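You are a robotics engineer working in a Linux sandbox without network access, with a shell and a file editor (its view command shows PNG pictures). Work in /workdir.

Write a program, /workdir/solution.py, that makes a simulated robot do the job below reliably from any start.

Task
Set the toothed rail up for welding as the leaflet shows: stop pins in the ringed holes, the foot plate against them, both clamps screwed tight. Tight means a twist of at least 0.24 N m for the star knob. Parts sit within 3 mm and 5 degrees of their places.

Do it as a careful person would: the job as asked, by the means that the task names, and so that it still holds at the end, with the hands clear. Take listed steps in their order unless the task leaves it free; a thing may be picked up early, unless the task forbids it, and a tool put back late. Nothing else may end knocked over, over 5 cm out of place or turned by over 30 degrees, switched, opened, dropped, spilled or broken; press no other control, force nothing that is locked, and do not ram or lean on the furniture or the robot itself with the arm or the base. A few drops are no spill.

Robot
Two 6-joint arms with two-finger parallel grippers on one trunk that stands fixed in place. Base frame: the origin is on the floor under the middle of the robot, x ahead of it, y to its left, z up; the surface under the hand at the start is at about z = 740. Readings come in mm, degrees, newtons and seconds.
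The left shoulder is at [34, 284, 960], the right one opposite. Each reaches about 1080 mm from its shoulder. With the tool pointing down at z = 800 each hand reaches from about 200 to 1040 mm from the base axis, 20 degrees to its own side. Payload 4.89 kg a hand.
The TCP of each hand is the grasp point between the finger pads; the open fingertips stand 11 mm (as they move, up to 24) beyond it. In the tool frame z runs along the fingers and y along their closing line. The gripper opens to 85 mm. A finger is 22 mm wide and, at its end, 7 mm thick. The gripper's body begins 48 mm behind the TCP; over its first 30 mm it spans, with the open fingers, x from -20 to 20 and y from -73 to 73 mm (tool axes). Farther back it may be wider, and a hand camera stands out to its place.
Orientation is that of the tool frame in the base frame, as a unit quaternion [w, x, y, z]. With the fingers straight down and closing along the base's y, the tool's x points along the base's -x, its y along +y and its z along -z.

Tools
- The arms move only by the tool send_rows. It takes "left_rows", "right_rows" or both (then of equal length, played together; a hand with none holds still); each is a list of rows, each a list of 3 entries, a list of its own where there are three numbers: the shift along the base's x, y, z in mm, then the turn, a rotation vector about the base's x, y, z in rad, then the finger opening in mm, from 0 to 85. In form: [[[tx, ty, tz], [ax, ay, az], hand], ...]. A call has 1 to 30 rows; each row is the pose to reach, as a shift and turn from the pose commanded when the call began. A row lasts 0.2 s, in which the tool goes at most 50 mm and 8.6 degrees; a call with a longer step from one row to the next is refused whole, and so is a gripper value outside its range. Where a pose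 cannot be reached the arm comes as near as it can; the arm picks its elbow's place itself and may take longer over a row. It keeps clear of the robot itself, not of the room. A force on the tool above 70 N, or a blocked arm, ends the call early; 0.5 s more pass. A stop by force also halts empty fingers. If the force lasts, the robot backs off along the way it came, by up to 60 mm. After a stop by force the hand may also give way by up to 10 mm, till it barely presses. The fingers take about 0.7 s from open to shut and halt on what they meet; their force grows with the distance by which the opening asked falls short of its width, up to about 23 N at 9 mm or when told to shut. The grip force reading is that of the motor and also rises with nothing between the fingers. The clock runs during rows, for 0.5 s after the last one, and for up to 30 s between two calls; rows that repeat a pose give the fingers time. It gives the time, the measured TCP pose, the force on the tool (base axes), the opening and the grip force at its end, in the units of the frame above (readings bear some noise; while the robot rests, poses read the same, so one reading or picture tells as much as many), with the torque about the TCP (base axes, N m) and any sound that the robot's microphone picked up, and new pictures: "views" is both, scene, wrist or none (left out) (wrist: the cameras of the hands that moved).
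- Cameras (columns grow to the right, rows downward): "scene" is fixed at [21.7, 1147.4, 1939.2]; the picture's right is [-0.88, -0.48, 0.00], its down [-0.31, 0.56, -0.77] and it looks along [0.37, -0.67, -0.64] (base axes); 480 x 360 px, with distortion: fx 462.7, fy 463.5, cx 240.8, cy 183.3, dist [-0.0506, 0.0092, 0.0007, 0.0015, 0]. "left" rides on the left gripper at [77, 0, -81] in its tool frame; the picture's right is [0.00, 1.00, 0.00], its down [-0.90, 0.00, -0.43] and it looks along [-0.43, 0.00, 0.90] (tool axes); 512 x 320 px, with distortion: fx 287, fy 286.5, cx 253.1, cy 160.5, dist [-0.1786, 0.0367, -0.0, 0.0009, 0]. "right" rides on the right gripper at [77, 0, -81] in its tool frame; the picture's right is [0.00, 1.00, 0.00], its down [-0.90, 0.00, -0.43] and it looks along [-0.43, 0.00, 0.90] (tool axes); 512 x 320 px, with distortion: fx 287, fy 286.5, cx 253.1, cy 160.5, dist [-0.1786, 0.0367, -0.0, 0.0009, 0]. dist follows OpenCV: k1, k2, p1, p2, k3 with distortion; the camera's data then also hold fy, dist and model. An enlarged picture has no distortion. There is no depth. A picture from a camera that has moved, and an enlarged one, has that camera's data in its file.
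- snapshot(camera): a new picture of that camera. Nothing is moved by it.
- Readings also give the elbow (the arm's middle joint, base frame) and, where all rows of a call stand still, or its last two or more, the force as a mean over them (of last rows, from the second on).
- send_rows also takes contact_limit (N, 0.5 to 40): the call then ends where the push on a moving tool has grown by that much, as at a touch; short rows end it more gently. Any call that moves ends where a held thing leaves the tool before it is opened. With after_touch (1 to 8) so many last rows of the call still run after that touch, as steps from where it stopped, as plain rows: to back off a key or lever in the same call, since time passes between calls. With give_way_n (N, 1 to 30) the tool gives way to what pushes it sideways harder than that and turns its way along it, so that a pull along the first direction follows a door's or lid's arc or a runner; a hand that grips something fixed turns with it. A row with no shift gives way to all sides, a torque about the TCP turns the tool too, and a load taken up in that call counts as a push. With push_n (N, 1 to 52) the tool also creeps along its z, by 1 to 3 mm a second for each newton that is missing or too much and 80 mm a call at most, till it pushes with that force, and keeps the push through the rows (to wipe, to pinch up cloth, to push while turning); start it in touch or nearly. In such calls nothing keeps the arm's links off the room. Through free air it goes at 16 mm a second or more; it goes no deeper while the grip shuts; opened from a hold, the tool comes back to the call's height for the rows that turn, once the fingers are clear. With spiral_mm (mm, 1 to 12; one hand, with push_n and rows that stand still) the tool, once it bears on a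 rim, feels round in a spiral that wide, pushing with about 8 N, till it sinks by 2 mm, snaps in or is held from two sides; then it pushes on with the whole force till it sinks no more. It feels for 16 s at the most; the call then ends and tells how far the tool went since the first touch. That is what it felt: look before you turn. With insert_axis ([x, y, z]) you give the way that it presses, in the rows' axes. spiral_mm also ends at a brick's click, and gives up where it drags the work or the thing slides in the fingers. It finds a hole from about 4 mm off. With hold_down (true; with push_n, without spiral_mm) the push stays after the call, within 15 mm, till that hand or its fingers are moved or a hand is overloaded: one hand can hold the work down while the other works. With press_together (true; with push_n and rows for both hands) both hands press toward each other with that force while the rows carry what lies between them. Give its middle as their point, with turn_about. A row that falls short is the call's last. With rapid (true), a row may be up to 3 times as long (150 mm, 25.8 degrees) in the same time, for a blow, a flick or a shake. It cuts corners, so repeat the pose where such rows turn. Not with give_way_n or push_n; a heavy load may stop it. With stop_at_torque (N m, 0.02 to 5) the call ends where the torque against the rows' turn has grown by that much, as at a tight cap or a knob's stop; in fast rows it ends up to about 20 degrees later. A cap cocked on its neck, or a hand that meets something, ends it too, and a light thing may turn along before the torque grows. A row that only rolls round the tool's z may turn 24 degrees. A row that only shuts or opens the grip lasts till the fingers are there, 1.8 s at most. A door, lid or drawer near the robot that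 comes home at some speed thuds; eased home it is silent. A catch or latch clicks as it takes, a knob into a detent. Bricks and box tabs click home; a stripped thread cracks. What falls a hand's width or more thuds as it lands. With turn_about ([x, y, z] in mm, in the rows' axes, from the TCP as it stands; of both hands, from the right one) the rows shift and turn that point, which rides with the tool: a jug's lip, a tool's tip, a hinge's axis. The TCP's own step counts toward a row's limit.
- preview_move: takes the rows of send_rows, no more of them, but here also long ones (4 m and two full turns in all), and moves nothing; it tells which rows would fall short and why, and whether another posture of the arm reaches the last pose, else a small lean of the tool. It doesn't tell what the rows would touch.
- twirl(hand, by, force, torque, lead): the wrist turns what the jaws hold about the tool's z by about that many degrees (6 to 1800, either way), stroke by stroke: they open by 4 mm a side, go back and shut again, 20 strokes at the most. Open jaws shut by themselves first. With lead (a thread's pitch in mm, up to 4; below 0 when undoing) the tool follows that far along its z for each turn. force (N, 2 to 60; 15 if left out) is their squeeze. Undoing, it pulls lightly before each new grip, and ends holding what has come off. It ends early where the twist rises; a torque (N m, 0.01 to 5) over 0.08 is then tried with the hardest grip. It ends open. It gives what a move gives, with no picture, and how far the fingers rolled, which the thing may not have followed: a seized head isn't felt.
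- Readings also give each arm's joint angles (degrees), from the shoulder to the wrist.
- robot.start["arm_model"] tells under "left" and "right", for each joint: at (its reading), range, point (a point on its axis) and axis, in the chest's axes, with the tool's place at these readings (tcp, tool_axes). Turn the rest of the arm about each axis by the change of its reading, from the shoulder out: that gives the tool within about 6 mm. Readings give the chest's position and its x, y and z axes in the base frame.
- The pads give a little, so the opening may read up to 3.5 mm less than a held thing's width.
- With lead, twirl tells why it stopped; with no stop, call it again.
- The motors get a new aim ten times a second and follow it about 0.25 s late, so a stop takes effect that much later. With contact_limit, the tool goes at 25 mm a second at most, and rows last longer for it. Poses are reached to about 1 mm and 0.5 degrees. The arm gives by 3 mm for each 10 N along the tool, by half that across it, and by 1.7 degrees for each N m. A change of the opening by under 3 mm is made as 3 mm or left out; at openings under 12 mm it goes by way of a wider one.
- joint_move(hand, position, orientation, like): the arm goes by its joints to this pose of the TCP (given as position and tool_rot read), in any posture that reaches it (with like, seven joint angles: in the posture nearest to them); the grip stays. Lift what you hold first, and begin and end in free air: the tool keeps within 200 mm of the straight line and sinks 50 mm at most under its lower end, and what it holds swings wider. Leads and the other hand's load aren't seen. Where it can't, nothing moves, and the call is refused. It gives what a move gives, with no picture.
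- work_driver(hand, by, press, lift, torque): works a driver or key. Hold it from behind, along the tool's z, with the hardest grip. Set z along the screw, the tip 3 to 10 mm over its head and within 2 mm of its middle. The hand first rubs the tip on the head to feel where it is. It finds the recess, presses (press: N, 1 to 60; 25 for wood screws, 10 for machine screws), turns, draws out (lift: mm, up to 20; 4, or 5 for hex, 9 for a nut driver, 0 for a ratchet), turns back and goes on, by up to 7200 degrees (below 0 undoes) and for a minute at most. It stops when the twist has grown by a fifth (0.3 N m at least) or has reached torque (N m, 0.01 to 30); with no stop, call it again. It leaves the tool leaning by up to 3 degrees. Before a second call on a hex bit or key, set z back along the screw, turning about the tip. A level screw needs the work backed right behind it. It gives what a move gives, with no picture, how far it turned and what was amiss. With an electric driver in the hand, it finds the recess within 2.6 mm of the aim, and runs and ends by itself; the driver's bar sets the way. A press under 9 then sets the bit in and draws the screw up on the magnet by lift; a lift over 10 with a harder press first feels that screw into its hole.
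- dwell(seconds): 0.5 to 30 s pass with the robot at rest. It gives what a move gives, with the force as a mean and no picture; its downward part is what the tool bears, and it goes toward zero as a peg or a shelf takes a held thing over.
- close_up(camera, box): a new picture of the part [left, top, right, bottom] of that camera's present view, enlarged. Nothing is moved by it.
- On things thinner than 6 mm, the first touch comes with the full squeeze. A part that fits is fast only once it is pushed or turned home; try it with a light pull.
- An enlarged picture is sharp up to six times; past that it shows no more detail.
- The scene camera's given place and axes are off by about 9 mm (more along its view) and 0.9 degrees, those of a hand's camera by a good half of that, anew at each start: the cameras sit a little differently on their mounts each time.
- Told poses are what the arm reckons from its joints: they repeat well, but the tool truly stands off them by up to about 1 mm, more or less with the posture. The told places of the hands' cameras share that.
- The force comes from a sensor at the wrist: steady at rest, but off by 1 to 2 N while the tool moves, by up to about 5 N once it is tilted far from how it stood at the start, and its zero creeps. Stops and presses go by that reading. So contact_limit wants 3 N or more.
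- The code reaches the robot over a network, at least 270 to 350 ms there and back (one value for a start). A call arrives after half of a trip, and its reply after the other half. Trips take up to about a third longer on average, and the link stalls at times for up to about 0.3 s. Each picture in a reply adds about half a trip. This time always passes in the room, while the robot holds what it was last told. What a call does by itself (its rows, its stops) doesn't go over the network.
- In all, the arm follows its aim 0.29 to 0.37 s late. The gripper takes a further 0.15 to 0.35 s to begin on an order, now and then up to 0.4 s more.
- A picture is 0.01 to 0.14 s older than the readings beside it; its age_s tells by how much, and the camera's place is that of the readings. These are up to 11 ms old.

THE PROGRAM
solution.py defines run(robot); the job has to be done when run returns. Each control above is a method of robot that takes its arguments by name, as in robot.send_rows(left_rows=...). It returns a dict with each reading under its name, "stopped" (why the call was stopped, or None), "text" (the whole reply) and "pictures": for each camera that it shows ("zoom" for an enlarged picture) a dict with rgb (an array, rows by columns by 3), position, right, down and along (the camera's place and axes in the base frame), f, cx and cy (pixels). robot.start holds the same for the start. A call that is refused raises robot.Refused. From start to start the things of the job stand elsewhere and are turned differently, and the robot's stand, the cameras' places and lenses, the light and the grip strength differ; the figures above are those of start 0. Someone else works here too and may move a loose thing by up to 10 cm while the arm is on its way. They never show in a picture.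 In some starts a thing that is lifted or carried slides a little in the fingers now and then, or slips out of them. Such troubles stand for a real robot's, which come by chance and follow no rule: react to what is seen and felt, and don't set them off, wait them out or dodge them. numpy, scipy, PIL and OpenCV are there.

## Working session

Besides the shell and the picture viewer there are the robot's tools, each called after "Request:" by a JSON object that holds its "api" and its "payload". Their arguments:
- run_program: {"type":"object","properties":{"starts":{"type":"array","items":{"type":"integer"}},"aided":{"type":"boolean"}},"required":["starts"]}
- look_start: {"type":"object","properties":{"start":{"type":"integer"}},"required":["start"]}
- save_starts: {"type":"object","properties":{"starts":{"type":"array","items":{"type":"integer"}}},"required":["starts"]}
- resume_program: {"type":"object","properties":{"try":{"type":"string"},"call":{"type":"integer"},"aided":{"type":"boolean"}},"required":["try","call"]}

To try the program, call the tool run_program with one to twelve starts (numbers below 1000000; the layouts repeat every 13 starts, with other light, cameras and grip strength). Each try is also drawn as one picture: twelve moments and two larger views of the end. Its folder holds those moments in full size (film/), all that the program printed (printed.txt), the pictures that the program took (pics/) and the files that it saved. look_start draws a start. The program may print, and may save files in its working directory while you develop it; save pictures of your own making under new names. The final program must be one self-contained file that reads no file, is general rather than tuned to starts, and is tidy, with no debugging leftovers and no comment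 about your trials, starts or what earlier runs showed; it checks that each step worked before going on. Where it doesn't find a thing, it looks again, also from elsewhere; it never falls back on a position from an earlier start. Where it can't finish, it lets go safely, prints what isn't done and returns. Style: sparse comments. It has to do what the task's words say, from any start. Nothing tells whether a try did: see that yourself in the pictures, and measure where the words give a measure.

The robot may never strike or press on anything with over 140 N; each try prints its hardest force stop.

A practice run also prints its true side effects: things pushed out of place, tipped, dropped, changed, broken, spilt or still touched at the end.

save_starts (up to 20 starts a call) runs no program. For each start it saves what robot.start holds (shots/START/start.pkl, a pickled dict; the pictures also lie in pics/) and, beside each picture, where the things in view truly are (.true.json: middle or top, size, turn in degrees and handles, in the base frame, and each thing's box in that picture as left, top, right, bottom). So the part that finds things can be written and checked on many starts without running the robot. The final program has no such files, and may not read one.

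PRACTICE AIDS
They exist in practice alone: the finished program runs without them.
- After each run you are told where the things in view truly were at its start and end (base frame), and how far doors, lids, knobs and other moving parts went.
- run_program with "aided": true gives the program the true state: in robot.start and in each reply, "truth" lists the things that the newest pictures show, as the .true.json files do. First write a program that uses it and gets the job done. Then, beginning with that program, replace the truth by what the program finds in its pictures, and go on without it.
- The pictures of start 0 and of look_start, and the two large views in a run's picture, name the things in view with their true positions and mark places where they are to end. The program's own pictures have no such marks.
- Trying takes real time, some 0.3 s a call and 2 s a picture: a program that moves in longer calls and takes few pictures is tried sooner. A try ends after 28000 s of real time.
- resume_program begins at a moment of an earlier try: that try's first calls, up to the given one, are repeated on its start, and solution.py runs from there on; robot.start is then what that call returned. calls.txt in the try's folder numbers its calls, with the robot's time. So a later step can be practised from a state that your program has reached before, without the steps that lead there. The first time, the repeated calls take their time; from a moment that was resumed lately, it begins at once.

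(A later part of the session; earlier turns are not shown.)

```bash
cd /workdir/dev; cat geo.py parts.py arm.py
```

```text
import collections
import contextlib
import functools
import itertools

import cv2
import numpy as np
from scipy.ndimage import gaussian_filter, gaussian_filter1d, label
from scipy.spatial import ConvexHull, cKDTree
from scipy.spatial.transform import Rotation

X, Y, Z = np.eye(3)
inv = np.linalg.inv
norm = np.linalg.norm


def turn(axis, degrees):
    return Rotation.from_rotvec(np.radians(degrees) * np.asarray(axis, float)).as_matrix()


def pose(p=(0, 0, 0), R=None):
    T = np.eye(4)
    T[:3, 3] = p
    if R is not None:
        T[:3, :3] = R
    return T


def twist(v):
    """Pose from a shift in mm and a rotation vector in degrees."""
    return pose(v[:3], Rotation.from_rotvec(np.radians(v[3:])).as_matrix())


def untwist(T):
    return np.r_[T[:3, 3], np.degrees(Rotation.from_matrix(T[:3, :3]).as_rotvec())]


def put(T, P):
    return np.asarray(P, float) @ T[:3, :3].T + T[:3, 3]


def unit(v):
    return v / np.maximum(norm(v, axis=-1, keepdims=True), 1e-9)


def swing(a, b, share=1.0):
    """The least rotation that takes direction a to b, or a share of it."""
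    axis = np.cross(a, b)
    return turn(unit(axis), share * np.degrees(np.arctan2(norm(axis), a @ b)))


def angle(a, b):
    return np.degrees(np.arccos(np.clip(a @ b, -1, 1)))


def heading(v):
    return float(np.degrees(np.arctan2(v[1], v[0])))


def wrap(degrees, period=360.0):
    return (degrees + period / 2) % period - period / 2


def circle(radius, centre=(0, 0), n=36):
    a = np.arange(n) * 2 * np.pi / n
    return np.c_[np.cos(a), np.sin(a)] * radius + centre


def rect(x0, x1, y0, y1):
    return np.array([[x0, y0], [x1, y0], [x1, y1], [x0, y1]], float)


DOWN = np.diag([-1.0, 1.0, -1.0])
MOUNT = pose((77, 0, -81.5), turn(Z, 90) @ turn(X, -25.5))


class Shot:
    """One picture of a hand camera, placed in the world by that arm's calibration."""

    def __init__(self, pic, fix, base, width, table=None):
        self.rgb = np.asarray(pic['rgb'])[:, :, :3].astype(np.float32)
        self.tone = 10 * np.sqrt(self.rgb + 8)
        axes = np.stack([pic['right'], pic['down'], pic['along']], 1).astype(float)
        self.told = pose(pic['position'], Rotation.from_matrix(axes).as_matrix())
        self.f = np.array([pic['f'], pic.get('fy', pic['f'])], float)
        self.c = np.array([pic['cx'], pic['cy']], float) - 0.5
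        self.dist = np.asarray(pic.get('dist', np.zeros(5)), float)
        self.size = np.array(self.rgb.shape[1::-1])
        self.width, self.table, self.colours = width, table, None
        self.correct(fix, base)

    def correct(self, fix, base):
        self.T = base @ self.told @ fix
        self.tool = base @ self.told @ inv(MOUNT)
        self.eye = self.T[:3, 3]
        self.screens = [(fingers(round(self.width)), self.tool)]

    def pixel(self, Q):
        """Pixels of points given in the camera's frame."""
        z = np.maximum(Q[..., 2], 1e-3)
        x, y = np.clip(Q[..., 0] / z, -2.5, 2.5), np.clip(Q[..., 1] / z, -2.5, 2.5)
        k1, k2, p1, p2, k3 = self.dist
        r2 = x * x + y * y
        k = 1 + r2 * (k1 + r2 * (k2 + r2 * k3))
        u = x * k + 2 * p1 * x * y + p2 * (r2 + 2 * x * x)
        v = y * k + 2 * p2 * x * y + p1 * (r2 + 2 * y * y)
        return np.stack([u, v], -1) * self.f + self.c

    def project(self, P):
        return self.pixel(put(inv(self.T), P))

    def ray(self, uv):
        K = np.array([[self.f[0], 0, self.c[0]], [0, self.f[1], self.c[1]], [0, 0, 1]])
        xy = cv2.undistortPointsIter(np.asarray(uv, float).reshape(-1, 1, 2), K, self.dist, None, None,
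                                     (cv2.TERM_CRITERIA_COUNT, 20, 0))[:, 0]
        return np.c_[xy, np.ones(len(xy))] @ self.T[:3, :3].T

    def at_height(self, uv, z):
        d = self.ray(uv)
        return self.eye + d * ((z - self.eye[2]) / np.minimum(d[:, 2], -1e-3))[:, None]

    def inside(self, uv, margin=0):
        return np.all((uv >= margin) & (uv <= self.size - 1 - margin), axis=-1)

    def sample(self, uv, image=None):
        image = self.rgb if image is None else image
        flat = np.asarray(uv, np.float32).reshape(-1, 2)
        grid = np.resize(flat, (len(flat) // 1024 + 1, 1024, 2))
        out = cv2.remap(image, grid, None, cv2.INTER_LINEAR, borderMode=cv2.BORDER_REPLICATE)
        return out.reshape((-1,) + image.shape[2:])[:len(flat)].reshape(uv.shape[:-1] + image.shape[2:])


def along(loop, step, closed=True):
    """Evenly spaced points of a polygon, with the tangents there."""
    a = loop if closed else loop[:-1]
    d = (np.roll(loop, -1, 0) - loop)[:len(a)]
    length = norm(d, axis=1)
    ends = np.cumsum(length)
    n = max(int(ends[-1] / step), 2)
    s = (np.arange(n) + 0.5) * ends[-1] / n
    i = np.searchsorted(ends, s)
    t = d[i] / length[i, None]
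    return a[i] + t * (s - ends[i] + length[i])[:, None], t


class Solid:
    """An outline with holes, extruded from z0 to z1 in its own frame."""
    CELL = 0.25

    def __init__(self, loops, z0, z1, frame=None, step=2.0, ends=(0, 1)):
        self.loops, self.z, self.step = [np.asarray(l, float) for l in loops], (z0, z1), step
        self.frame = np.eye(4) if frame is None else frame
        self.low = self.loops[0].min(0) - 1
        size = ((self.loops[0].max(0) + 1 - self.low) / self.CELL).astype(int)
        mask = np.zeros(size[::-1], np.uint8)
        for k, loop in enumerate(self.loops):
            cv2.fillPoly(mask, [np.round((loop - self.low) / self.CELL * 8).astype(np.int32)], int(k == 0), shift=3)
        self.mask = cv2.erode(mask, np.ones((3, 3), np.uint8)).astype(bool)
        first = self.loops[0]
        self.outline = np.vstack([np.linspace(a, b, int(norm(b - a) / 25) + 1, endpoint=False)
                                  for a, b in zip(first, np.roll(first, -1, 0))])
        rims = [along(loop, step) for loop in self.loops]
        p, t = np.vstack([r[0] for r in rims]), np.vstack([r[1] for r in rims])
        self.rim = [(np.c_[p, np.full(len(p), self.z[e])], np.c_[t, np.zeros(len(p))]) for e in ends]

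    def skin(self):
        """Points all over the surface."""
        face = np.argwhere(self.mask[::6, ::6])[:, ::-1] * 6 * self.CELL + self.low
        line = along(self.loops[0], 1.0)[0]
        layers = [(face, z) for z in self.z] + [(line, z) for z in np.linspace(*self.z, int(self.z[1] - self.z[0]) + 2)]
        return put(self.frame, np.vstack([np.c_[p, np.full(len(p), z)] for p, z in layers]))

    def facets(self):
        """Points of the surface with their outward normals: many on the sides, few on the ends."""
        face = np.argwhere(self.mask[14::28, 14::28])[:, ::-1] * 28 * self.CELL + self.low + 3.5
        found = [(np.c_[face, np.full(len(face), z)], np.tile(side * Z, (len(face), 1))) for z, side in zip(self.z, (-1, 1))]
        levels = np.linspace(*self.z, 2 * int((self.z[1] - self.z[0]) / 8) + 3)[1::2]
        for (k, loop), z in itertools.product(enumerate(self.loops), levels):
            p, t = along(loop, 2.5)
            found.append((np.c_[p, np.full(len(p), z)], np.c_[t[:, 1], -t[:, 0], np.zeros(len(p))] * (-1 if k else 1)))
        return np.hstack([put(self.frame, np.vstack([f[0] for f in found])), np.vstack([f[1] for f in found]) @ self.frame[:3, :3].T])

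    def hides(self, P, eye):
        back = inv(self.frame)
        P, eye = put(back, P), put(back, eye)
        d = eye - P
        low = np.r_[self.low + 1, self.z[0] + 0.2]
        high = np.r_[self.loops[0].max(0), self.z[1] - 0.2]
        safe = np.where(np.abs(d) < 1e-9, 1e-9, d)
        a, b = (low - P) / safe, (high - P) / safe
        t0, t1 = np.maximum(np.minimum(a, b).max(1), 0), np.minimum(np.maximum(a, b).min(1), 1)
        hit = np.flatnonzero(t1 > t0)
        t = t0[hit, None] + (t1 - t0)[hit, None] * np.linspace(0.01, 0.99, 14)
        ij = np.round((P[hit, None, :2] + t[..., None] * d[hit, None, :2] - self.low) / self.CELL).astype(int)
        ij = np.clip(ij, 0, np.array(self.mask.shape[::-1]) - 1)
        out = np.zeros(len(P), bool)
        out[hit] = self.mask[ij[..., 1], ij[..., 0]].any(1)
        return out

    def edges(self, eye):
        """Rims, sharp corners and the outline of round sides, as points and tangents."""
        eye = put(inv(self.frame), eye)
        found = list(self.rim)
        n = max(int((self.z[1] - self.z[0]) / self.step), 1)
        zs = self.z[0] + (np.arange(n) + 0.5) * (self.z[1] - self.z[0]) / n
        for loop in self.loops:
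            after = unit(np.roll(loop, -1, 0) - loop)
            before, sight = np.roll(after, 1, 0), eye[:2] - loop
            sides = [t[:, 0] * sight[:, 1] - t[:, 1] * sight[:, 0] for t in (before, after)]
            corners = loop[((after * before).sum(1) < 0.85) | (sides[0] * sides[1] < 0)]
            P = np.c_[np.repeat(corners, n, 0), np.tile(zs, len(corners))]
            found.append((P, np.tile(Z, (len(P), 1))))
        return put(self.frame, np.vstack([f[0] for f in found])), np.vstack([f[1] for f in found]) @ self.frame[:3, :3].T


class Part:
    """Solids, plus marks: closed lines (loop, z) that only show. `tipped` are its rarer ways to rest."""

    def __init__(self, name, solids, marks=(), step=2.0, colour='grey', rests=(), tipped=()):
        self.name, self.solids, self.colour, self.rests, self.tipped = name, solids, colour, rests, tipped
        self.family = 'grey' if colour in ('steel', 'dark') else colour
        self.marks = [(np.c_[p, np.full(len(p), z)], np.c_[t, np.zeros(len(p))])
                      for loop, z in marks for p, t in [along(loop, step)]]
        self.hull = np.vstack([put(s.frame, np.c_[s.loops[0], np.full(len(s.loops[0]), z)])
                               for s in solids for z in s.z])
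        self.middle = (self.hull.min(0) + self.hull.max(0)) / 2
        self.radius = norm(self.hull - self.middle, axis=1).max()
        self.volume = sum(s.mask.sum() * s.CELL ** 2 * (s.z[1] - s.z[0]) for s in solids)

    def skin(self):
        return np.vstack([s.skin() for s in self.solids])

    def tree(self):
        return cKDTree(self.skin)

    def hides(self, T, P, eye):
        back = inv(T)
        P, eye = put(back, P), put(back, eye)
        return np.any([s.hides(P, eye) for s in self.solids], axis=0)

    def visible(self, T, shot, others=(), margin=3):
        """The edges that a shot shows, in the part's frame."""
        found = [s.edges(put(inv(T), shot.eye)) for s in self.solids] + self.marks
        P, t = np.vstack([f[0] for f in found]), np.vstack([f[1] for f in found])
        W = put(T, P)
        keep = shot.inside(shot.project(W), margin)
        keep &= np.abs((unit(W - shot.eye) * (t @ T[:3, :3].T)).sum(1)) < 0.97
        for part, place in [(self, T), *shot.screens, *others]:
            if keep.any():
                keep[keep] = ~part.hides(place, W[keep], shot.eye)
        return P[keep], t[keep]


def normals(shot, W, t):
    uv = shot.project(W)
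    d = unit(shot.project(W + 0.1 * t) - uv)
    return uv, np.stack([-d[:, 1], d[:, 0]], 1)


def profiles(shot, uv, n, reach):
    """Edge strength across each edge point, every half pixel."""
    s = np.arange(-reach - 2, reach + 2.01, 0.5)
    line = uv[:, None] + s[:, None] * n[:, None]
    t = np.stack([n[:, 1], -n[:, 0]], 1)[:, None]
    tone = sum(shot.sample(line + k * t, shot.tone) for k in (-1.2, 0, 1.2)) / 3
    return s, 2 * norm(gaussian_filter1d(tone, 1.3, axis=1, order=1, mode='nearest'), axis=2)


def match(shot, uv, n, reach):
    """Offset of the likeliest edge along each normal, and its weight."""
    s, g = profiles(shot, uv, n, reach)
    mid = g[:, 1:-1]
    peak = (mid >= g[:, :-2]) & (mid > g[:, 2:]) & (np.abs(s[1:-1]) <= reach)
    merit = peak * np.sqrt(mid) * np.exp(-0.5 * (s[1:-1] / (0.6 * reach)) ** 2)
    k, rows = merit.argmax(1) + 1, np.arange(len(uv))
    a, b, c = g[rows, k - 1], g[rows, k], g[rows, k + 1]
    offset = s[k] + 0.25 * (a - c) / np.minimum(a - 2 * b + c, -1e-6)
    return offset, np.clip((b - 2.0) / 6.0, 0, 1) * (merit.max(1) > 0)


def solve(residual, weight, sigma, scale, start=None, rounds=4):
    """Robust Gauss-Newton; sigma is each parameter's prior spread about zero."""
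    x = np.zeros(len(sigma)) if start is None else start.copy()
    free = np.flatnonzero(sigma)
    r = residual(x)
    J = np.stack([(residual(x + 1e-3 * np.eye(len(x))[k]) - r) / 1e-3 for k in free], 1)
    prior = 1 / np.asarray(sigma, float)[free] ** 2
    step = np.zeros(len(free))
    for _ in range(rounds):
        w = weight / (1 + ((r + J @ step) / scale) ** 2) ** 2 / scale ** 2
        step = -np.linalg.solve(J.T @ (J * w[:, None]) + np.diag(prior), J.T @ (w * r) + prior * x[free])
    x[free] += step
    return x


def tip(width):
    """How far the fingertips stand beyond the TCP at an opening."""
    return np.sqrt(57.0 ** 2 - (width / 2 - 5.5) ** 2) - 32.3


def box(x0, x1, y0, y1, z0, z1, **options):
    return Solid([rect(x0, x1, y0, y1)], z0, z1, **options)


def finger_boxes(width):
    h, e = width / 2, tip(width)
    half = [(11, h, h + 7, e - 38, e), (11, h + 5, h + 14, e - 46, e - 6), (14, h + 3, h + 32, e - 58, e - 43),
            (14, h + 3, (h + 32 + max(68, h + 33)) / 2, e - 72, e - 56), (20, 8, max(68, h + 33), -95, e - 70)]
    return [(-x, x, *sorted((side * y0, side * y1)), z0, z1) for x, y0, y1, z0, z1 in half for side in (-1, 1)]


@functools.lru_cache(None)
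def fingers(width):
    """The fingers, a little too large, as something that hides the view."""
    return Part('fingers', [box(x0 - 1.5, x1 + 1.5, y0 - 0.8, y1 + 0.8, z0, z1 + 1.5, step=50)
                            for x0, x1, y0, y1, z0, z1 in finger_boxes(width)[:6]])


@functools.lru_cache(None)
def hand_points(width):
    """Points all over the hand and wrist, in the tool's frame."""
    rest = [(-20, 20, -45, 45, -100, -48), (-38, 38, -38, 38, -200, -98), (62, 100, -22, 22, -120, -80),
            (-57, -32, -20, 20, -124, -84), (-60, 60, -60, 60, -300, -190)]
    points = []
    for k, b in enumerate(finger_boxes(width) + rest):
        step = 2.5 if k < 4 else 6 if k < 14 else 20
        b = np.array(b) + (k >= 4) * np.tile([-2, 2], 3)
        G = np.stack(np.meshgrid(*[np.linspace(b[i], b[i + 1], int((b[i + 1] - b[i]) / step) + 2)
                                   for i in (0, 2, 4)]), -1).reshape(-1, 3)
        points.append(G[((G == b[::2]) | (G == b[1::2])).any(1)])
    return np.vstack(points)
from geo import *  # dev


TABLE_Z = 740.0
FIXTURE_HEIGHT = 36.6
RINGS = np.array([[-125, -25, 0], [-75, 25, 0], [25, 25, 0]], float)
STUDS = np.array([[-100, -55, 0], [50, -55, 0]], float)
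STUD_TOP = 30.0
KNOB_TOP = 45.0
FOOT_PLACE = np.array([-13.2, -11.9, 0])
UPRIGHT = pose(R=turn(X, 90))
Rest = collections.namedtuple('Rest', 'R period raised stable')


def plate(*loops):
    return Solid(loops, -2.5, 2.5, UPRIGHT)


def toothed_outline():
    line = [(-100, 0), (-82, 0), (-82, -7), (-62, -7), (-62, 0), (40, 0), (40, -7), (70, -7), (70, 0), (87, 0), (87, 42)]
    for x, notch in ((74.5, None), (39.9, 23), (5.3, None), (-29.3, -47), (-63.9, None)):
        line += [(x + 10.7, 42), (x + 6, 54), (x - 6, 54), (x - 10.7, 42)]
        if notch:
            line += [(notch + 3, 42), (notch + 3, 21), (notch - 3, 21), (notch - 3, 42)]
    return line + [(-100, 42)]


def star_outline():
    corners = [(r, 60 * k + a) for k in range(6) for r, a in ((20, -7.8), (20, 7.8), (15, 22.4), (15, 37.6))]
    return [r * turn(Z, a)[:2, 0] for r, a in corners]


def rest(axis=Z, degrees=0.0, period=360.0, raised=0.0, stable=True, spin=0.0):
    """A way to rest: a part's tilt, the turn after which it looks the same, and its height over the surface."""
    return Rest(turn(axis, degrees) @ turn(Z, spin), period, raised, stable)


FIXTURE = Part('fixture', [box(-150, 150, -100, 100, -12, 0, step=4, ends=(1,))],
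               marks=[(circle(r, c[:2]), 0.3) for c in RINGS for r in (12.3, 15.5)])
STUD = Part('stud', [Solid([circle(4)], 0, STUD_TOP)])
PIN = Part('stop pin', [Solid([circle(12)], 0, 23, step=1.5), Solid([circle(7.8)], -13.2, 0, step=1.5, ends=(0,))],
           marks=[(circle(10.9), 24)], step=1.5, colour='brass', rests=[rest(period=1), rest(Y, 90), rest(Y, 180, 1)])
FOOT = Part('foot plate', [Solid([rect(-100, 100, -25, 25), rect(-82.5, -61.5, -3, 3), rect(39.5, 70.5, -3, 3),
                                  rect(86.5, 92.5, -10.5, 10.5)], 0, 8)], colour='steel', rests=[rest(raised=12, stable=False), rest()])
TOOTHED = Part('toothed plate', [plate(toothed_outline())], colour='steel', rests=[rest(X, 90), rest(X, -90)])
RIB = Part('rib', [plate([(-24, 0), (-3, 0), (-3, 21.5), (3, 21.5), (3, 0), (24, 0), (24, 36), (18, 42), (-18, 42),
                          (-24, 36)])], colour='steel', rests=[rest(X, 90)])
END = Part('end plate', [plate(np.vstack([[(-24, 0), (-10, 0), (-10, -7), (10, -7), (10, 0), (24, 0)],
                                          circle(24, (0, 40))[:19]]), circle(5, (0, 48)))], colour='steel', rests=[rest(X, 90)])
CLAMP = Part('clamp', [Solid([rect(-28, 30, -11, 11), circle(4.75)], 8, 20, step=1.5),
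                       box(-28, -18, -11, 11, 0, 8, step=1.5, ends=(0,))], colour='red',
             rests=[rest(stable=False), rest(Y, 9.5), rest(X, 90), rest(X, -90), rest(X, 180)])
KNOB = Part('star knob', [Solid([star_outline()], 9, 25, step=1.5), Solid([circle(9)], 0, 9, step=1.5, ends=(0,))],
            colour='dark', rests=[rest(period=60), rest(X, 180, 60)],
            tipped=[rest(X, 90), rest(X, 90, spin=30), rest(X, 52, stable=False)])
HOLDER = Part('plate holder', [box(-115, 115, -50, 50, 0, 6, step=4)] +
              [box(-115, 115, y - 5, y + 5, 6, 22, step=4, ends=(1,)) for y in (-40.3, -23.7, 23.7, 40.3)],
              colour='wood', rests=[rest(period=180)])
BLOCK = Part('pin block', [box(-85, 85, -22, 22, 0, 22, step=3)], colour='wood', rests=[rest(period=180)])
BATTEN = Part('batten', [box(-55, 55, -8, 8, 0, 8, step=3)], colour='wood', rests=[rest(period=180)])
STAND = Part('plate rest', [box(x - 8, x + 8, -35, 35, -12, -1, step=4) for x in (-32.5, 32.5)] +
             [box(-25, 25, -6, 6, -12, -1, step=4)], colour='wood')
LEAFLET = Part('leaflet', [Solid([[(0, 0), (193, 0), (193, 265)]], -210, 210, pose(R=turn(Z, 90) @ turn(X, 90)), step=20)])
PLATES = (TOOTHED, END, RIB)
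COUNTS = {PIN: 3, FOOT: 1, TOOTHED: 1, END: 1, RIB: 2, CLAMP: 2, KNOB: 2, HOLDER: 1, BLOCK: 1, BATTEN: 2}
from parts import *  # dev


class GiveUp(Exception):
    """A step that cannot be finished."""


class Miss(Exception):
    """A try that went wrong; the step can be tried again."""


class Arm:
    """One arm. Poses are in the world frame, which calibration ties to the fixture."""

    def __init__(self, robot, name):
        self.robot, self.name = robot, name
        self.side = 1 if name == 'left' else -1
        start = robot.start
        model = start['arm_model'][name]
        chest = pose(start['chest position'], np.transpose(start['chest axes']))
        self.used = [k for k, axis in enumerate(model['axis']) if any(axis)]
        self.axes = unit(np.array(model['axis'])[self.used] @ chest[:3, :3].T)
        self.pivots = put(chest, np.array(model['point'])[self.used])
        self.zero, self.range = np.array(model['at'])[self.used], np.array(model['range'])[self.used]
        self.tcp = chest @ pose(model['tcp'], Rotation.from_matrix(np.transpose(model['tool_axes'])).as_matrix())
        self.fix, self.base, self.bias, self.table = np.eye(4), np.eye(4), np.zeros(3), None
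        self.read(start)
        self.opening = self.width
        self.wide = Shot(start['pictures'][name], self.fix, self.base, self.width)
        self.T = self.wide.tool
        self.bias = self.T[:3, 3] - self.felt[:3, 3]
        self.sightings, self.moved = 0, False

    def read(self, reply):
        w, x, y, z = reply[self.name + '_tool_rot']
        self.felt = self.base @ pose(reply[self.name + '_position'] + self.bias, Rotation.from_quat([x, y, z, w]).as_matrix())
        self.width = float(reply[self.name + '_gripper_width'])
        self.force = np.array(reply[self.name + '_contact_force'], float)
        self.torque = np.array(reply[self.name + '_wrist_torque'], float)
        self.angles = np.array(reply[self.name + '_joint angles'])[self.used]

    def joints(self, T, margin=5.0):
        """Joint angles that give a pose, or None where it is out of reach."""
        q = self.zero.copy()
        roll = heading((self.tcp[:3, :3].T @ T[:3, :3] @ swing(T[:3, :3].T @ self.tcp[:3, 2], Z).T)[:, 0])
        q[5] += roll * np.sign(self.axes[5] @ self.tcp[:3, 2])
        for _ in range(30):
            M, axes, pivots = np.eye(4), [], []
            turns = Rotation.from_rotvec(self.axes * np.radians(q - self.zero)[:, None]).as_matrix()
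            for axis, pivot, R in zip(self.axes, self.pivots, turns):
                axes.append(M[:3, :3] @ axis)
                pivots.append(put(M, pivot))
                M = M @ pose(pivot - R @ pivot, R)
            M = M @ self.tcp
            error = np.r_[T[:3, 3] - M[:3, 3], 300 * Rotation.from_matrix(T[:3, :3] @ M[:3, :3].T).as_rotvec()]
            if norm(error) < 0.5:
                q[5] = wrap(q[5])
                room = np.minimum(q - self.range[:, 0], self.range[:, 1] - q)
                return q if room.min() >= margin and room[2] >= 2.5 * margin else None
            J = np.vstack([np.cross(axes, M[:3, 3] - pivots).T, 300 * np.transpose(axes)])
            step = np.degrees(np.linalg.solve(J.T @ J + 30 * np.eye(6), J.T @ error))
            q += step * min(1, 25 / np.abs(step).max())
            q[2] = max(q[2], 3)
        return None

    def path(self, A, B):
        """The straight way from A to B as a function of the share done, and its angle."""
        roll = heading((A[:3, :3].T @ swing(B[:3, 2], A[:3, 2]) @ B[:3, :3])[:, 0])
        if abs(roll) > 20:
            ends = [self.joints(T, -5) for T in (A, B)]
            if all(q is not None for q in ends):
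                wrist = (ends[1][5] - ends[0][5]) * np.sign(self.axes[5] @ self.tcp[:3, 2])
                roll = wrist + wrap(roll - wrist)
        lean = angle(A[:3, 2], B[:3, 2])
        return (lambda s: pose(A[:3, 3] + s * (B[:3, 3] - A[:3, 3]),
                               swing(A[:3, 2], B[:3, 2], s) @ A[:3, :3] @ turn(Z, s * roll))), np.hypot(lean, roll)

    def shares(self, A, B, pace, ease=True):
        """Steps along the straight way from A to B, at most `pace` mm and 8 degrees apart."""
        steps = max(norm(B[:3, 3] - A[:3, 3]) / pace, self.path(A, B)[1] / 8.0)
        n = int(np.ceil(steps + ease * min(steps, 2) + 1e-6))
        speed = np.minimum(np.minimum(np.arange(n), np.arange(n)[::-1]) + 1, 3 if ease else 1)
        return np.cumsum(speed) / speed.sum()

    def rows(self, poses, openings):
        back, rows, last = self.base[:3, :3].T, [], np.zeros(3)
        for T, opening in zip(poses, np.broadcast_to(openings, len(poses))):
            v = back @ Rotation.from_matrix(T[:3, :3] @ self.T[:3, :3].T).as_rotvec()
            last = min(v, v - 2 * np.pi * unit(v), key=lambda w: norm(w - last))
            rows.append([(back @ (T[:3, 3] - self.T[:3, 3])).tolist(), last.tolist(), float(np.clip(opening, 0, 85))])
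        return {self.name + '_rows': rows}

    def reaches(self, stops):
        """Whether the robot's own preview lets the arm pass through these poses."""
        poses = [way(s) for A, B in zip([self.T, *stops], stops) for way, degrees in [self.path(A, B)]
                 for s in np.linspace(0, 1, int(degrees / 70) + 2)[1:]]
        try:
            text = self.robot.preview_move(**self.rows(poses[:30], self.opening))['text']
        except self.robot.Refused as e:
            log('preview refused', e)  # dev
            return True
        if 'fall short' in text: log('preview', text, level=2)  # dev
        return 'would fall short' not in text

    def send(self, poses, openings, **options):
        """Plays poses as rows; True if the call ran to its end."""
        reply = self.robot.send_rows(**self.rows(poses, openings), **options)
        log('send', self.name, len(poses), options, poses[-1][:3, 3] - self.T[:3, 3], 'F', reply[self.name + '_contact_force'], reply[self.name + '_wrist_torque'], 'w', reply[self.name + '_gripper_width'], reply['stopped'] or '', extra(reply), level=2)  # dev
        self.read(reply)
        self.opening, self.stop, self.moved = float(np.ravel(openings)[-1]), reply['stopped'], True
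        if 'out of reach' in reply['text']: log('SHORT', [l[:150] for l in reply['text'].split('\n') if 'out of reach' in l], level=2)  # dev
        if self.stop and 'asked' not in self.stop and 'it sank' not in self.stop: log('STOP', self.stop[:64], self.width, self.felt[:3, 3].round(), self.force, level=2 if 'held' in self.stop else 1)  # dev
        short = 'out of reach' in reply['text'] and np.abs(untwist(inv(poses[-1]) @ self.felt)).max() > 1.5
        if short or 'push_n' in options or 'give_way_n' in options:
            self.T, self.sightings = self.felt, 0
        elif self.stop:
            line = [self.T, *poses]
            shares = np.linspace(0, 1, 21)
            stops = [A @ twist(s * untwist(inv(A) @ B)) for A, B in zip(line, line[1:]) for s in shares]
            near = min(stops, key=lambda T: norm(untwist(inv(T) @ self.felt)))
            self.T = near if norm(near[:3, 3] - self.felt[:3, 3]) < 3 else self.felt
            self.sightings = min(self.sightings, 3 if self.T is near else 0)
        else:
            self.T = poses[-1]
        return not (self.stop or short)

    def play(self, poses, opening=None, **options):
        opening = self.opening if opening is None else opening
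        return all(self.send(poses[k:k + 30], opening, **options) for k in range(0, len(poses), 30))

    def move(self, T, opening=None, pace=40.0, **options):
        """Goes straight to a pose; False if it was stopped."""
        way = self.path(self.T, T)[0]
        return self.play([way(s) for s in self.shares(self.T, T, pace, 'contact_limit' not in options)], opening, **options)

    def shift(self, by, **options):
        return self.move(pose(by) @ self.T, **options)

    def grip(self, opening):
        self.send([self.T, self.T], opening)

    def look(self, at=None, radius=None, free=True):
        """A picture, enlarged about a point if one is given. In free air it also tells where the tool is."""
        if at is None:
            pic = self.robot.snapshot(camera=self.name)['pictures'][self.name]
        else:
            Q = put(inv(self.T @ MOUNT @ self.fix), at)
            size = self.wide.size
            half = np.clip(self.wide.f[0] * radius / norm(Q), size[1] / 10, size[1] / 2) * size / size[1]
            middle = np.clip(self.wide.pixel(Q), half, size - half)
            pic = self.robot.close_up(camera=self.name, box=np.r_[middle - half, middle + half].round().tolist())['pictures']['zoom']
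        shot = Shot(pic, self.fix, self.base, self.width, self.table)
        shot.id = record(self, pic)  # dev
        if free and self.moved:
            # The arm settles up to half a millimetre off its command, so the command is known as a running mean.
            error = untwist(inv(self.T) @ shot.tool)
            self.sightings = 1 if np.abs(error).max() > 1.5 else min(self.sightings + 1, 8)
            self.T, self.moved = self.T @ twist(error / self.sightings), False
        return shot

    def aim(self, at, distance, yaw=0.0, pitch=0.0, above=5.0):
        """The tool pose from which the camera sees a point, `above` degrees over the picture's middle."""
        R = turn(Z, yaw) @ turn(Y, -pitch) @ DOWN
        sight = R @ MOUNT[:3, :3] @ turn(X, above) @ Z
        return pose(at - distance * sight - R @ MOUNT[:3, 3], R)
```

```bash
cd /workdir/dev; cat calib.py fitting.py sight.py loose.py
```

```text
from arm import *  # dev


def ring_centres(shot, z):
    """Where a shot shows yellow rings round something dark, taken to lie at height z."""
    r, g, b = np.moveaxis(shot.rgb + 4, 2, 0)
    yellow = np.minimum(r, 1.25 * g) - 1.25 * b
    centres = []
    for share in (0.5, 0.35, 0.22):
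        mask = (yellow > share * np.percentile(yellow, 99.9)).astype(np.uint8)
        lines, family = cv2.findContours(mask, cv2.RETR_CCOMP, cv2.CHAIN_APPROX_NONE)
        for line, kin in zip(lines, [] if family is None else family[0]):
            if kin[3] >= 0 and len(line) > 12:
                inner, outer = (shot.at_height(c[:, 0], z) for c in (line, lines[kin[3]]))
                centre = inner.mean(0)
                a, b = norm(inner - centre, axis=1), norm(outer - centre, axis=1)
                if 9 < a.mean() < 15 and 13 < np.median(b) < 20 and a.std() < 1.6 and all(norm(centre - c) > 20 for c in centres):
                    centres.append(centre)
    return centres


def fixture_from_rings(centres):
    for trio in itertools.permutations(centres, 3):
        F = pose(R=turn(Z, heading(trio[2] - trio[0]) - heading(RINGS[2] - RINGS[0])))
        F[:3, 3] = np.mean(trio - put(F, RINGS), 0)
        if norm(put(F, RINGS) - trio, axis=1).max() < 8:
            return F
    return None


def calibrate(shots, F, height_known=False):
    """The camera's mounting error and the fixture's pose, from several views of the fixture."""
    sigma = np.array([6, 6, 6, 1, 1, 1, 20, 20, 0.15 if height_known else 10, 0.15, 0.15, 5, 0.5], float)
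    pairs = []
    for shot in shots:
        for centre in ring_centres(shot, F[2, 3]):
            gaps = norm(put(F, RINGS) - centre, axis=1)
            if gaps.min() < 30:
                pairs.append((shot, RINGS[gaps.argmin()], shot.project(centre)))
    if len(pairs) < 2 * len(shots):
        return None

    def seen(x, shot, P):
        return shot.pixel(put(inv(shot.told @ twist(x[:6])) @ F @ twist(x[6:12]), P))

    x = np.zeros(13)
    for scale in (30, 10, 3, 1):
        x = solve(lambda x: np.concatenate([seen(x, s, P) - uv for s, P, uv in pairs]), 1.0, sigma, scale, x)
    for reach in (2.0, 1.5, 1.5):
        T, edges = F @ twist(x[6:12]), []
        for shot in shots:
            shot.correct(twist(x[:6]), np.eye(4))
            P, t = FIXTURE.visible(T, shot, [(STUD, T @ pose(s)) for s in STUDS])
            outward = np.cross(t, Z)
            keep = (P[:, 2] > 0) | (((put(inv(T), shot.eye) - P) * outward).sum(1) < 0) & (P[:, 2] == 0)
            uv, n = normals(shot, put(T, P[keep]), t[keep] @ T[:3, :3].T)
            offset, weight = match(shot, uv, n, reach)
            radius = norm(P[keep, None] - RINGS, axis=2).min(1)
            glow = np.where(radius < 16, np.sign(radius - 14), 0)
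            edges.append((shot, P[keep], uv + n * offset[:, None], n, weight, glow))

        def residual(x):
            return np.concatenate([((seen(x, s, P) - uv) * n).sum(1) + x[12] * glow
                                   for s, P, uv, n, _, glow in edges])

        weights = np.concatenate([e[4] for e in edges])
        x = solve(residual, 0.1 * weights, sigma, 0.7, x)
    error = np.median(np.abs(residual(x))[weights > 0.5])
    log('calibration', x, error, len(pairs), level=2)  # dev
    return (twist(x[:6]), F @ twist(x[6:12])) if error < 0.35 else None
from calib import *  # dev


def fit(part, T, shots, sigma, others=(), frame=None, crosswise=False):
    """Fits a part's edges to shots. sigma is how far it may be off, along and about the axes of `frame`.

    With `crosswise`, only edges that run across the picture count. Returns the pose and the share of edges found."""
    frame = pose(put(T, part.middle)) if frame is None else frame
    sigma, local = np.asarray(sigma, float), inv(frame) @ T
    dice = np.random.default_rng(0).uniform(-1, 1, (2500, 6))

    def placed(x):
        return frame @ twist(x) @ local

    def edges(x):
        for shot in shots:
            P, t = part.visible(placed(x), shot, others)
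            uv, n = normals(shot, put(placed(x), P), t @ placed(x)[:3, :3].T)
            keep = np.abs(n[:, 1]) >= 0.6 * crosswise
            if keep.any():
                yield shot, P[keep], uv[keep], n[keep]

    x = np.zeros(6)
    for share in (2.2, 0.6):
        tries = x + share * sigma * dice
        merit, count = np.zeros(len(tries)), 0
        for shot, P, uv, n in edges(x):
            J = np.stack([((shot.project(put(placed(x + 0.01 * e), P)) - uv) * n).sum(1) / 0.01 for e in np.eye(6)])
            offsets = (tries - x) @ J
            reach = int(min(np.abs(offsets).max(), 60)) + 1
            s, g = profiles(shot, uv, n, reach)
            g = gaussian_filter1d(g / (g + 8), max(reach / 8, 0.5), axis=1)
            merit += g[np.arange(len(P)), np.clip(np.round((offsets - s[0]) * 2).astype(int), 0, len(s) - 1)].sum(1)
            count += len(P)
        if count < 12:
            return T, 0.0
        x = tries[np.argmax(merit / count - 0.003 * ((tries / np.maximum(sigma, 1e-6)) ** 2).sum(1))]
    for reach in (3.0, 2.0, 1.5):
        found = [(shot, P, uv + n * offset[:, None], n, weight)
                 for shot, P, uv, n in edges(x) for offset, weight in [match(shot, uv, n, reach)]]
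        if not found:
            return T, 0.0

        def residual(x):
            return np.concatenate([((shot.project(put(placed(x), P)) - uv) * n).sum(1) for shot, P, uv, n, _ in found])

        weights = np.concatenate([f[4] for f in found])
        x = solve(residual, 0.1 * weights, sigma, reach / 2.2, x)
    return placed(x), float(np.mean(weights * np.exp(-0.5 * (residual(x) / 0.9) ** 2)))
from fitting import *  # dev


def rise(x, at, width):
    return np.clip((x - at) / width + 0.5, 0, 1)


def table_colour(shots, F):
    """The table's colour as one camera sees it round the fixture, in logarithms."""
    P = put(F, np.c_[circle(230, n=200), np.full(200, -FIXTURE_HEIGHT)])
    L = np.log(np.vstack([s.sample(uv[s.inside(uv)], cv2.blur(s.rgb, (5, 5))) for s in shots for uv in [s.project(P)]]) + 4)
    chroma = L - L[:, 1:2]
    alike = norm(chroma[:, None] - chroma, axis=2) < 0.03
    green = chroma.sum(1) < np.percentile(chroma.sum(1), 60)
    return np.median(L[alike[np.argmax(alike.sum(1) * green)]], 0)


def colours(shot):
    """How much each pixel looks like each material, judged against the table."""
    if shot.colours is None:
        L = np.log(cv2.GaussianBlur(shot.rgb, (0, 0), 1) + 4)
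        D = L - shot.table
        bare = (np.abs(D - D[..., 1:2]).max(2) < 0.05) & (D[..., 1] > -0.5)
        if bare.mean() > 0.03:
            D = L - np.median(L[bare], 0)
        a, b, light = D[..., 0] - D[..., 1], D[..., 2] - D[..., 1], D[..., 1]
        red, brass = rise(a + b, 0.55, 0.2), rise(-a - b, 0.14, 0.14) * rise(a, 0.08, 0.06)
        wood = rise(a, 0.19, 0.08) * rise(-b, 0.06, 0.08) * (1 - red) * (1 - brass)
        plain = (1 - red) * (1 - brass) * (1 - wood)
        grey = rise(a + b, 0.11, 0.08) * plain
        shot.colours = dict(red=red, brass=brass, wood=wood, grey=grey, steel=grey * rise(light, -1.05, 0.25),
                            dark=np.maximum(grey * rise(-light, 0.65, 0.25), plain * rise(-light, 1.35, 0.3)))
    return shot.colours


def silhouette(part, T, shot, corner=(0, 0), size=None):
    mask = np.zeros(tuple(shot.size if size is None else size)[::-1], np.uint8)
    for solid in part.solids:
        a, b = (shot.project(put(T @ solid.frame, np.c_[solid.outline, np.full(len(solid.outline), z)])) - corner
                for z in solid.z)
        for share in np.linspace(0, 1, int(min(np.abs(a - b).max(), 200) / 2) + 2):
            cv2.fillPoly(mask, [np.round(8 * (a + share * (b - a))).astype(np.int32)], 1, shift=3)
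    return mask


def colour_map(shot, colour, known):
    """A colour's map without the fingers and the known things."""
    hidden = np.max([silhouette(part, T, shot) for part, T in [*shot.screens, *known]], 0)
    return (colours(shot)[colour] * (1 - cv2.dilate(hidden, np.ones((3, 3), np.uint8)))).astype(np.float32)


def overlap(part, T, shot, image, slack=0.0):
    """How well a part's silhouette matches a colour map, after the best level shift of up to `slack` mm."""
    centre = put(T, part.middle)
    scale = shot.f[0] / norm(centre - shot.eye)
    band, reach = int(3 * scale) + 2, int(slack * scale)
    uv = shot.project(put(T, part.hull))
    corner = np.floor(uv.min(0)).astype(int) - band - 1
    size = np.ceil(uv.max(0)).astype(int) + band + 2 - corner
    if size.max() > 1500:
        return 0.0, T
    mask = silhouette(part, T, shot, corner, size)
    rim = cv2.dilate(mask, cv2.getStructuringElement(cv2.MORPH_ELLIPSE, (2 * band + 1,) * 2)) - mask
    kernel = (mask / max(mask.sum(), 1) - rim / max(rim.sum(), 1)).astype(np.float32)
    window = cv2.warpAffine(image, np.c_[np.eye(2), reach - corner], tuple(map(int, size + 2 * reach)))
    _, score, _, at = cv2.minMaxLoc(cv2.matchTemplate(window, kernel, cv2.TM_CCORR))
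    return score, pose(shot.at_height(shot.project(centre) + at - reach, centre[2])[0] - centre) @ T


def resting(part, rest, yaw, at):
    """A part's pose in one of its ways to rest, with its middle over a point of the surface."""
    R = turn(Z, yaw) @ rest.R
    return pose([*(at - R @ part.middle)[:2], at[2] + rest.raised - (part.hull @ R[2]).min()], R)


def guesses(part, shot, image, at, keep):
    """The likeliest poses of a part near a point of the surface."""
    found = []
    for rest in part.rests:
        tried = [overlap(part, resting(part, rest, yaw, at), shot, image, 0.5 * part.radius + 5)
                 for yaw in np.arange(0, rest.period, min(15, 800 / part.radius))]
        for _ in range(2):
            if tried:
                best = max(tried, key=lambda t: t[0])[1]
                tried = [t for t in tried if (t[1][:3, :3] * best[:3, :3]).sum() < 2.4]
                found.append(overlap(part, best, shot, image, 6))
    return sorted(found, key=lambda t: -t[0])[:keep]


def spot(part, shot, known, F):
    """Where a shot seems to show a part: (score, pose) for each patch of its colour."""
    image, table = colour_map(shot, part.colour, known), F[2, 3] - FIXTURE_HEIGHT
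    radius = part.radius * shot.f[0] / (shot.eye[2] - table)
    smooth = cv2.GaussianBlur(image, (0, 0), 0.25 * radius)
    peaks = (smooth == cv2.dilate(smooth, np.ones((int(0.3 * radius) * 2 + 1,) * 2, np.uint8))) & (smooth > 0.15)
    found = []
    for v, u in sorted(np.argwhere(peaks), key=lambda p: -smooth[tuple(p)])[:12]:
        at = shot.at_height([u, v], F[2, 3] + 10)[0] - 10 * Z
        if np.any(np.abs(put(inv(F), at)[:2]) > (150, 100)):
            at = shot.at_height([u, v], table + 12)[0] - 12 * Z
        if 350 < at[0] < 1100 and abs(at[1]) < 650:
            found += guesses(part, shot, image, at, 1)
    return found


def distinct(part, found, least):
    """The best of the sightings at each place."""
    kept = []
    for score, T in sorted(found, key=lambda t: -t[0]):
        if score > least and all(norm(put(T, part.middle) - put(U, part.middle)) > 0.7 * part.radius + 3 for U in kept):
            kept.append(T)
    return kept


def find_leaflet(shots, F):
    """The pose of the leaflet's stand, from its pale face against the table."""
    def grid(xs, ys, slope):
        return np.array([[x, y, slope * y] for x in xs for y in ys])

    face = grid(np.linspace(-205, 205, 21), (4, 12, 30), 265 / 193)
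    table = np.vstack([grid(np.linspace(-205, 205, 21), (-6, -18), 0), grid((-225, -250, 225, 250), (-10, -5, 0, 5), 0)])
    P, weight = np.vstack([face, table]), np.r_[np.full(len(face), 1 / len(face)), np.full(len(table), -1 / len(table))]
    images = [cv2.blur(colour_map(s, 'grey', [(FIXTURE, F)]), (5, 5)) for s in shots]
    best, spread = np.array([F[0, 3] + 230, F[1, 3], -90]), np.array([130, 300, 30])
    for _ in range(4):
        tries = best + spread * np.random.default_rng(0).uniform(-1, 1, (4000, 3))
        W = np.einsum('kij,nj->kni', Rotation.from_euler('z', tries[:, 2:], degrees=True).as_matrix(), P)
        W += np.c_[tries[:, :2], np.full(len(tries), F[2, 3] - FIXTURE_HEIGHT)][:, None]
        seen = np.max([s.sample(uv, image) * s.inside(uv) for s, image in zip(shots, images) for uv in [s.project(W)]], 0)
        best, spread, score = tries[np.argmax(seen @ weight)], spread / 3, (seen @ weight).max()
    log('leaflet', best, score, level=2)  # dev
    return pose([*best[:2], F[2, 3] - FIXTURE_HEIGHT], turn(Z, best[2])) if score > 0.4 else None
from sight import *  # dev


def depth_map(shot, known):
    """How far off the known things are, pixel by pixel."""
    P = np.vstack([put(T, part.skin) for part, T in known if part is not LEAFLET])
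    uv = np.round(shot.project(P)).astype(int)
    keep, depth = shot.inside(uv), np.full(shot.size[::-1], 1e4, np.float32)
    np.minimum.at(depth, (uv[keep, 1], uv[keep, 0]), norm(P[keep] - shot.eye, axis=1).astype(np.float32))
    return cv2.erode(depth, np.ones((int(shot.f[0] / 130) + 1,) * 2, np.uint8))


def covered(shot, things):
    return cv2.dilate(np.max([silhouette(p, T, shot) for p, T in [*shot.screens, *things]], 0), np.ones((5, 5), np.uint8)) > 0


def lightness(shot):
    return np.log(cv2.GaussianBlur(shot.rgb, (0, 0), 1).mean(2) + 4)


def evidence(part, shot, known, F):
    """How much each pixel looks like a part; not a number where a known thing looks alike."""
    image = colours(shot)[part.colour].copy()
    v, u = np.mgrid[:shot.size[1], :shot.size[0]]
    P = put(inv(F), shot.at_height(np.c_[u.ravel(), v.ravel()], F[2, 3]))[:, :2].reshape(*u.shape, 2)
    top, rings = np.all(np.abs(P) < (148, 98), axis=2), norm(P[:, :, None] - RINGS[:, :2], axis=3).min(2) < 18
    bare = top & ~rings & (norm(P % 50 - 25, axis=2) > 10.5) & ~covered(shot, [k for k in known if k[0] is not FIXTURE])
    if part.family == 'grey':
        image[covered(shot, [(FIXTURE, F)])] = np.nan
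    if part.colour == 'steel' and bare.sum() > 2000:
        # On the fixture, steel is what is lighter than the fixture's own smooth shading.
        light, (x, y) = lightness(shot), np.moveaxis(P / 100, 2, 0)
        terms = np.stack([x ** 0, x, y, x * x, x * y, y * y], 2)
        lighter = light - np.percentile(light[bare], 35)
        for spread in (0.15, 0.1, 0.06, 0.06):
            w = 1 / (1 + (lighter[bare][::7] / spread) ** 2)
            lighter = light - terms @ np.linalg.lstsq(terms[bare][::7] * w[:, None], light[bare][::7] * w, rcond=None)[0]
        image[top] = (rise(lighter, 0.16, 0.14) * colours(shot)['grey'])[top]
    image[covered(shot, [(p, T) for p, T in known if p.family == part.family and p is not FIXTURE])] = np.nan
    if part is KNOB:
        image[(colours(shot)['brass'] > 0.5) & ~rings & ~covered(shot, [k for k in known if k[0] is PIN])] = 1
    return image.astype(np.float32)


def stars(shots, known, F):
    """Where the outline of an upright knob seems to show on the fixture, whose tone it shares."""
    y, x = np.mgrid[-120:121, -170:171]
    P, edges = put(F, np.dstack([x, y, np.full(x.shape, 25)])), []
    for shot in shots:
        sharp, uv = np.hypot(*np.gradient(lightness(shot))), shot.project(P)
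        hidden = shot.sample(uv, np.float32(covered(shot, [k for k in known if k[0] is not FIXTURE]))) + ~shot.inside(uv)
        edges.append(np.where(hidden, 0.3, shot.sample(uv, np.float32(sharp / (sharp + 0.02)))))
    scores = []
    for yaw in range(0, 60, 6):
        line, body = np.zeros((2, 45, 45), np.float32)
        corners = np.round(8 * (star_outline() @ turn(Z, yaw)[:2, :2].T + 22)).astype(np.int32)
        cv2.polylines(line, [corners], True, 1, shift=3)
        cv2.circle(body, (22, 22), 13, 1, -1)
        scores.append(cv2.filter2D(np.mean(edges, 0).astype(np.float32), -1, line / line.sum() - body / body.sum()))
    score = np.where((np.abs(x) < 150) & (np.abs(y) < 100), np.max(scores, 0), 0)
    return [P.reshape(-1, 3)[score.argmax()] - 12 * Z]


class Cloud:
    """Where in a box of space several shots agree that there is something of a part's colour."""

    def __init__(self, part, shots, known, F, centre, half, cell):
        table = F[2, 3] - FIXTURE_HEIGHT
        self.part, self.low, self.cell = part, np.r_[centre[:2] - half, table - 10], cell
        shape = (np.array([2 * half, 2 * half, 140]) / cell).astype(int)
        self.P = P = self.low + cell * np.indices(shape).reshape(3, -1).T
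        self.facets = np.random.default_rng(0).permutation(np.vstack([s.facets() for s in part.solids]))
        total, count, shown = np.zeros((3, len(P)), np.float32)
        for shot in shots:
            uv = shot.project(P)
            value = shot.sample(uv, evidence(part, shot, known, F))
            clear = shot.inside(uv) & (norm(P - shot.eye, axis=1) < shot.sample(uv, depth_map(shot, known)) + 1)
            valid = clear & ~np.isnan(value)
            total += np.where(valid, np.log(0.04 + np.nan_to_num(value)), 0)
            count += valid
            shown += clear
        V = np.where(count > 1, np.exp(total / np.maximum(count, 1)), np.nan)
        V[(shown == 0) | (P[:, 2] < table) | (count == 1) & (total < -1)] = 0
        self.V = V.reshape(shape).astype(np.float32)

    def blurred(self, mm):
        weight = gaussian_filter(1.0 - np.isnan(self.V), mm / self.cell)
        return np.where(weight > 0.3, gaussian_filter(np.nan_to_num(self.V), mm / self.cell) / np.maximum(weight, 0.3), np.nan)

    def lumps(self):
        """The middles of the lumps that are about as big as the part, the likeliest first."""
        labels = label(np.nan_to_num(self.V) > 0.5, np.ones((3, 3, 3)))[0].ravel()
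        sizes = np.bincount(labels) * self.cell ** 3 / self.part.volume
        found = []
        for k in np.flatnonzero((sizes > 0.1) & (sizes < 15)):
            P = self.P[labels == k]
            found.append((abs(np.log(sizes[k] / 1.5)), np.r_[P[:, :2].mean(0), np.percentile(P[:, 2], 35)]))
        return [at for _, at in sorted(found, key=lambda f: f[0])]

    def merit(self, V, step, n, R, p):
        """How well the part's surface follows the cloud's, for many turns R and middles p."""
        points = np.vstack([self.facets[:n, :3] - self.part.middle + side * step * self.facets[:n, 3:] for side in (-0.7, 1)])
        merits = []
        for k in range(0, len(R), 2000):
            cells = np.float32(R[k:k + 2000] / self.cell) @ np.float32(points.T)
            cells += ((p[k:k + 2000] - self.low) / self.cell + 0.5)[..., None]
            inner, outer = np.split(V.ravel()[np.ravel_multi_index(cells.astype(np.int32).swapaxes(0, 1), V.shape, mode='clip')], 2, 1)
            merits.append(np.nansum(inner - outer, 1) + 0.3 * np.nansum(inner - 0.7, 1))
        return np.concatenate(merits) / (len(points) / 2)

    def poses(self, centre, keep):
        """The part's likeliest poses near a point, by a random search that narrows step by step."""
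        part, dice, n = self.part, np.random.default_rng(0), int(2500 * self.part.radius)
        R, p = Rotation.random(n, dice).as_matrix(), centre + dice.normal(0, 3 + part.radius / 7, (n, 3)) * (1, 1, 0.7)
        best = np.argsort(-self.merit(self.blurred(3), 3.5, 60, R, p))[:300]
        R, p = R[best], p[best]
        lever = np.minimum(part.radius, np.ptp(part.hull, axis=0)[[1, 0, 0]] + 20) / 2
        for blur, spreads, n in ((2.5, (4, 3, 2.5, 2), 80), (1, (2, 1.5, 1, 1, 0.6, 0.6), 200)):
            V = self.blurred(blur)
            for spread in spreads:
                moves = dice.normal(0, spread, (24 * len(R), 6)) * dice.uniform(0, 1, (24 * len(R), 6))
                moves[::24] = 0
                R, p = np.repeat(R, 24, 0) @ Rotation.from_rotvec(moves[:, 3:] / lever).as_matrix(), np.repeat(p, 24, 0) + moves[:, :3]
                merits = self.merit(V, 2 + blur / 2, n, R, p).reshape(-1, 24)
                best = merits.argmax(1) + 24 * np.arange(len(merits))
                R, p = R[best], p[best]
        found = []
        for k in np.argsort(-merits.max(1)):
            T = pose(p[k] - R[k] @ part.middle, R[k])
            if len(found) < keep and all(part.tree.query(put(inv(U) @ T, part.hull))[0].max() > 3 for U in found):
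                found.append(T)
        return found


def flipped(part, T, axis):
    """A pose turned over about the middle of the part's main body."""
    body = part.solids[0]
    middle = put(body.frame, np.r_[body.loops[0].min(0) + body.loops[0].max(0), sum(body.z)] / 2)
    return T @ pose(middle, turn(axis, 180)) @ pose(-middle)


def settle(part, shots, known, F, centre, seeds=()):
    """How sure it is that a part lies anyhow near a point, and its pose. Seeds are poses worth a try."""
    cloud = Cloud(part, shots, known, F, centre, part.radius + 35, 1.5 if part.radius < 50 else 2.5)
    others = [(p, T) for p, T in known if norm(put(T, p.middle) - centre) < 120 + p.radius]
    V, tilt = cloud.blurred(1), min(5.0, 150 / part.radius)

    def judged(T, spread=1.0):
        T, quality = fit(part, T, shots, spread * np.array([1.5, 1.5, 1.5, tilt, tilt, tilt]), others)
        return quality + 0.4 * cloud.merit(V, 2.5, 300, T[None, :3, :3], put(T, part.middle)[None])[0], quality, T

    fits = sorted(map(judged, cloud.poses(centre, 6)), key=lambda f: -f[0])
    fits += [judged(flipped(part, f[2], axis)) for f in fits[:2] for axis in (X, Y, Z)]
    fits += [judged(T, 2.5) for T in seeds]
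    score, quality, T = judged(max(fits, key=lambda f: f[0])[2], 0.5)
    log('settled', part.name, untwist(T), '%.2f %.2f' % (score, quality), np.array([f[0] for f in fits]), [s.id for s in shots], level=2)  # dev
    return score, flipped(part, T, X) if part is FOOT and T[2, 2] < 0 else T


def grounded(part, T, floor):
    """A measured pose, set right down on a surface of that height if it nearly rests there."""
    outward, centre = ConvexHull(part.hull).equations[:, :3] @ T[:3, :3].T, put(T, part.middle)
    U = pose(centre, swing(outward[outward[:, 2].argmin()], -Z)) @ pose(-centre) @ T
    U[2, 3] += floor - put(U, part.hull)[:, 2].min()
    return U if norm(put(U, part.hull) - put(T, part.hull), axis=1).max() < 3 else T
```

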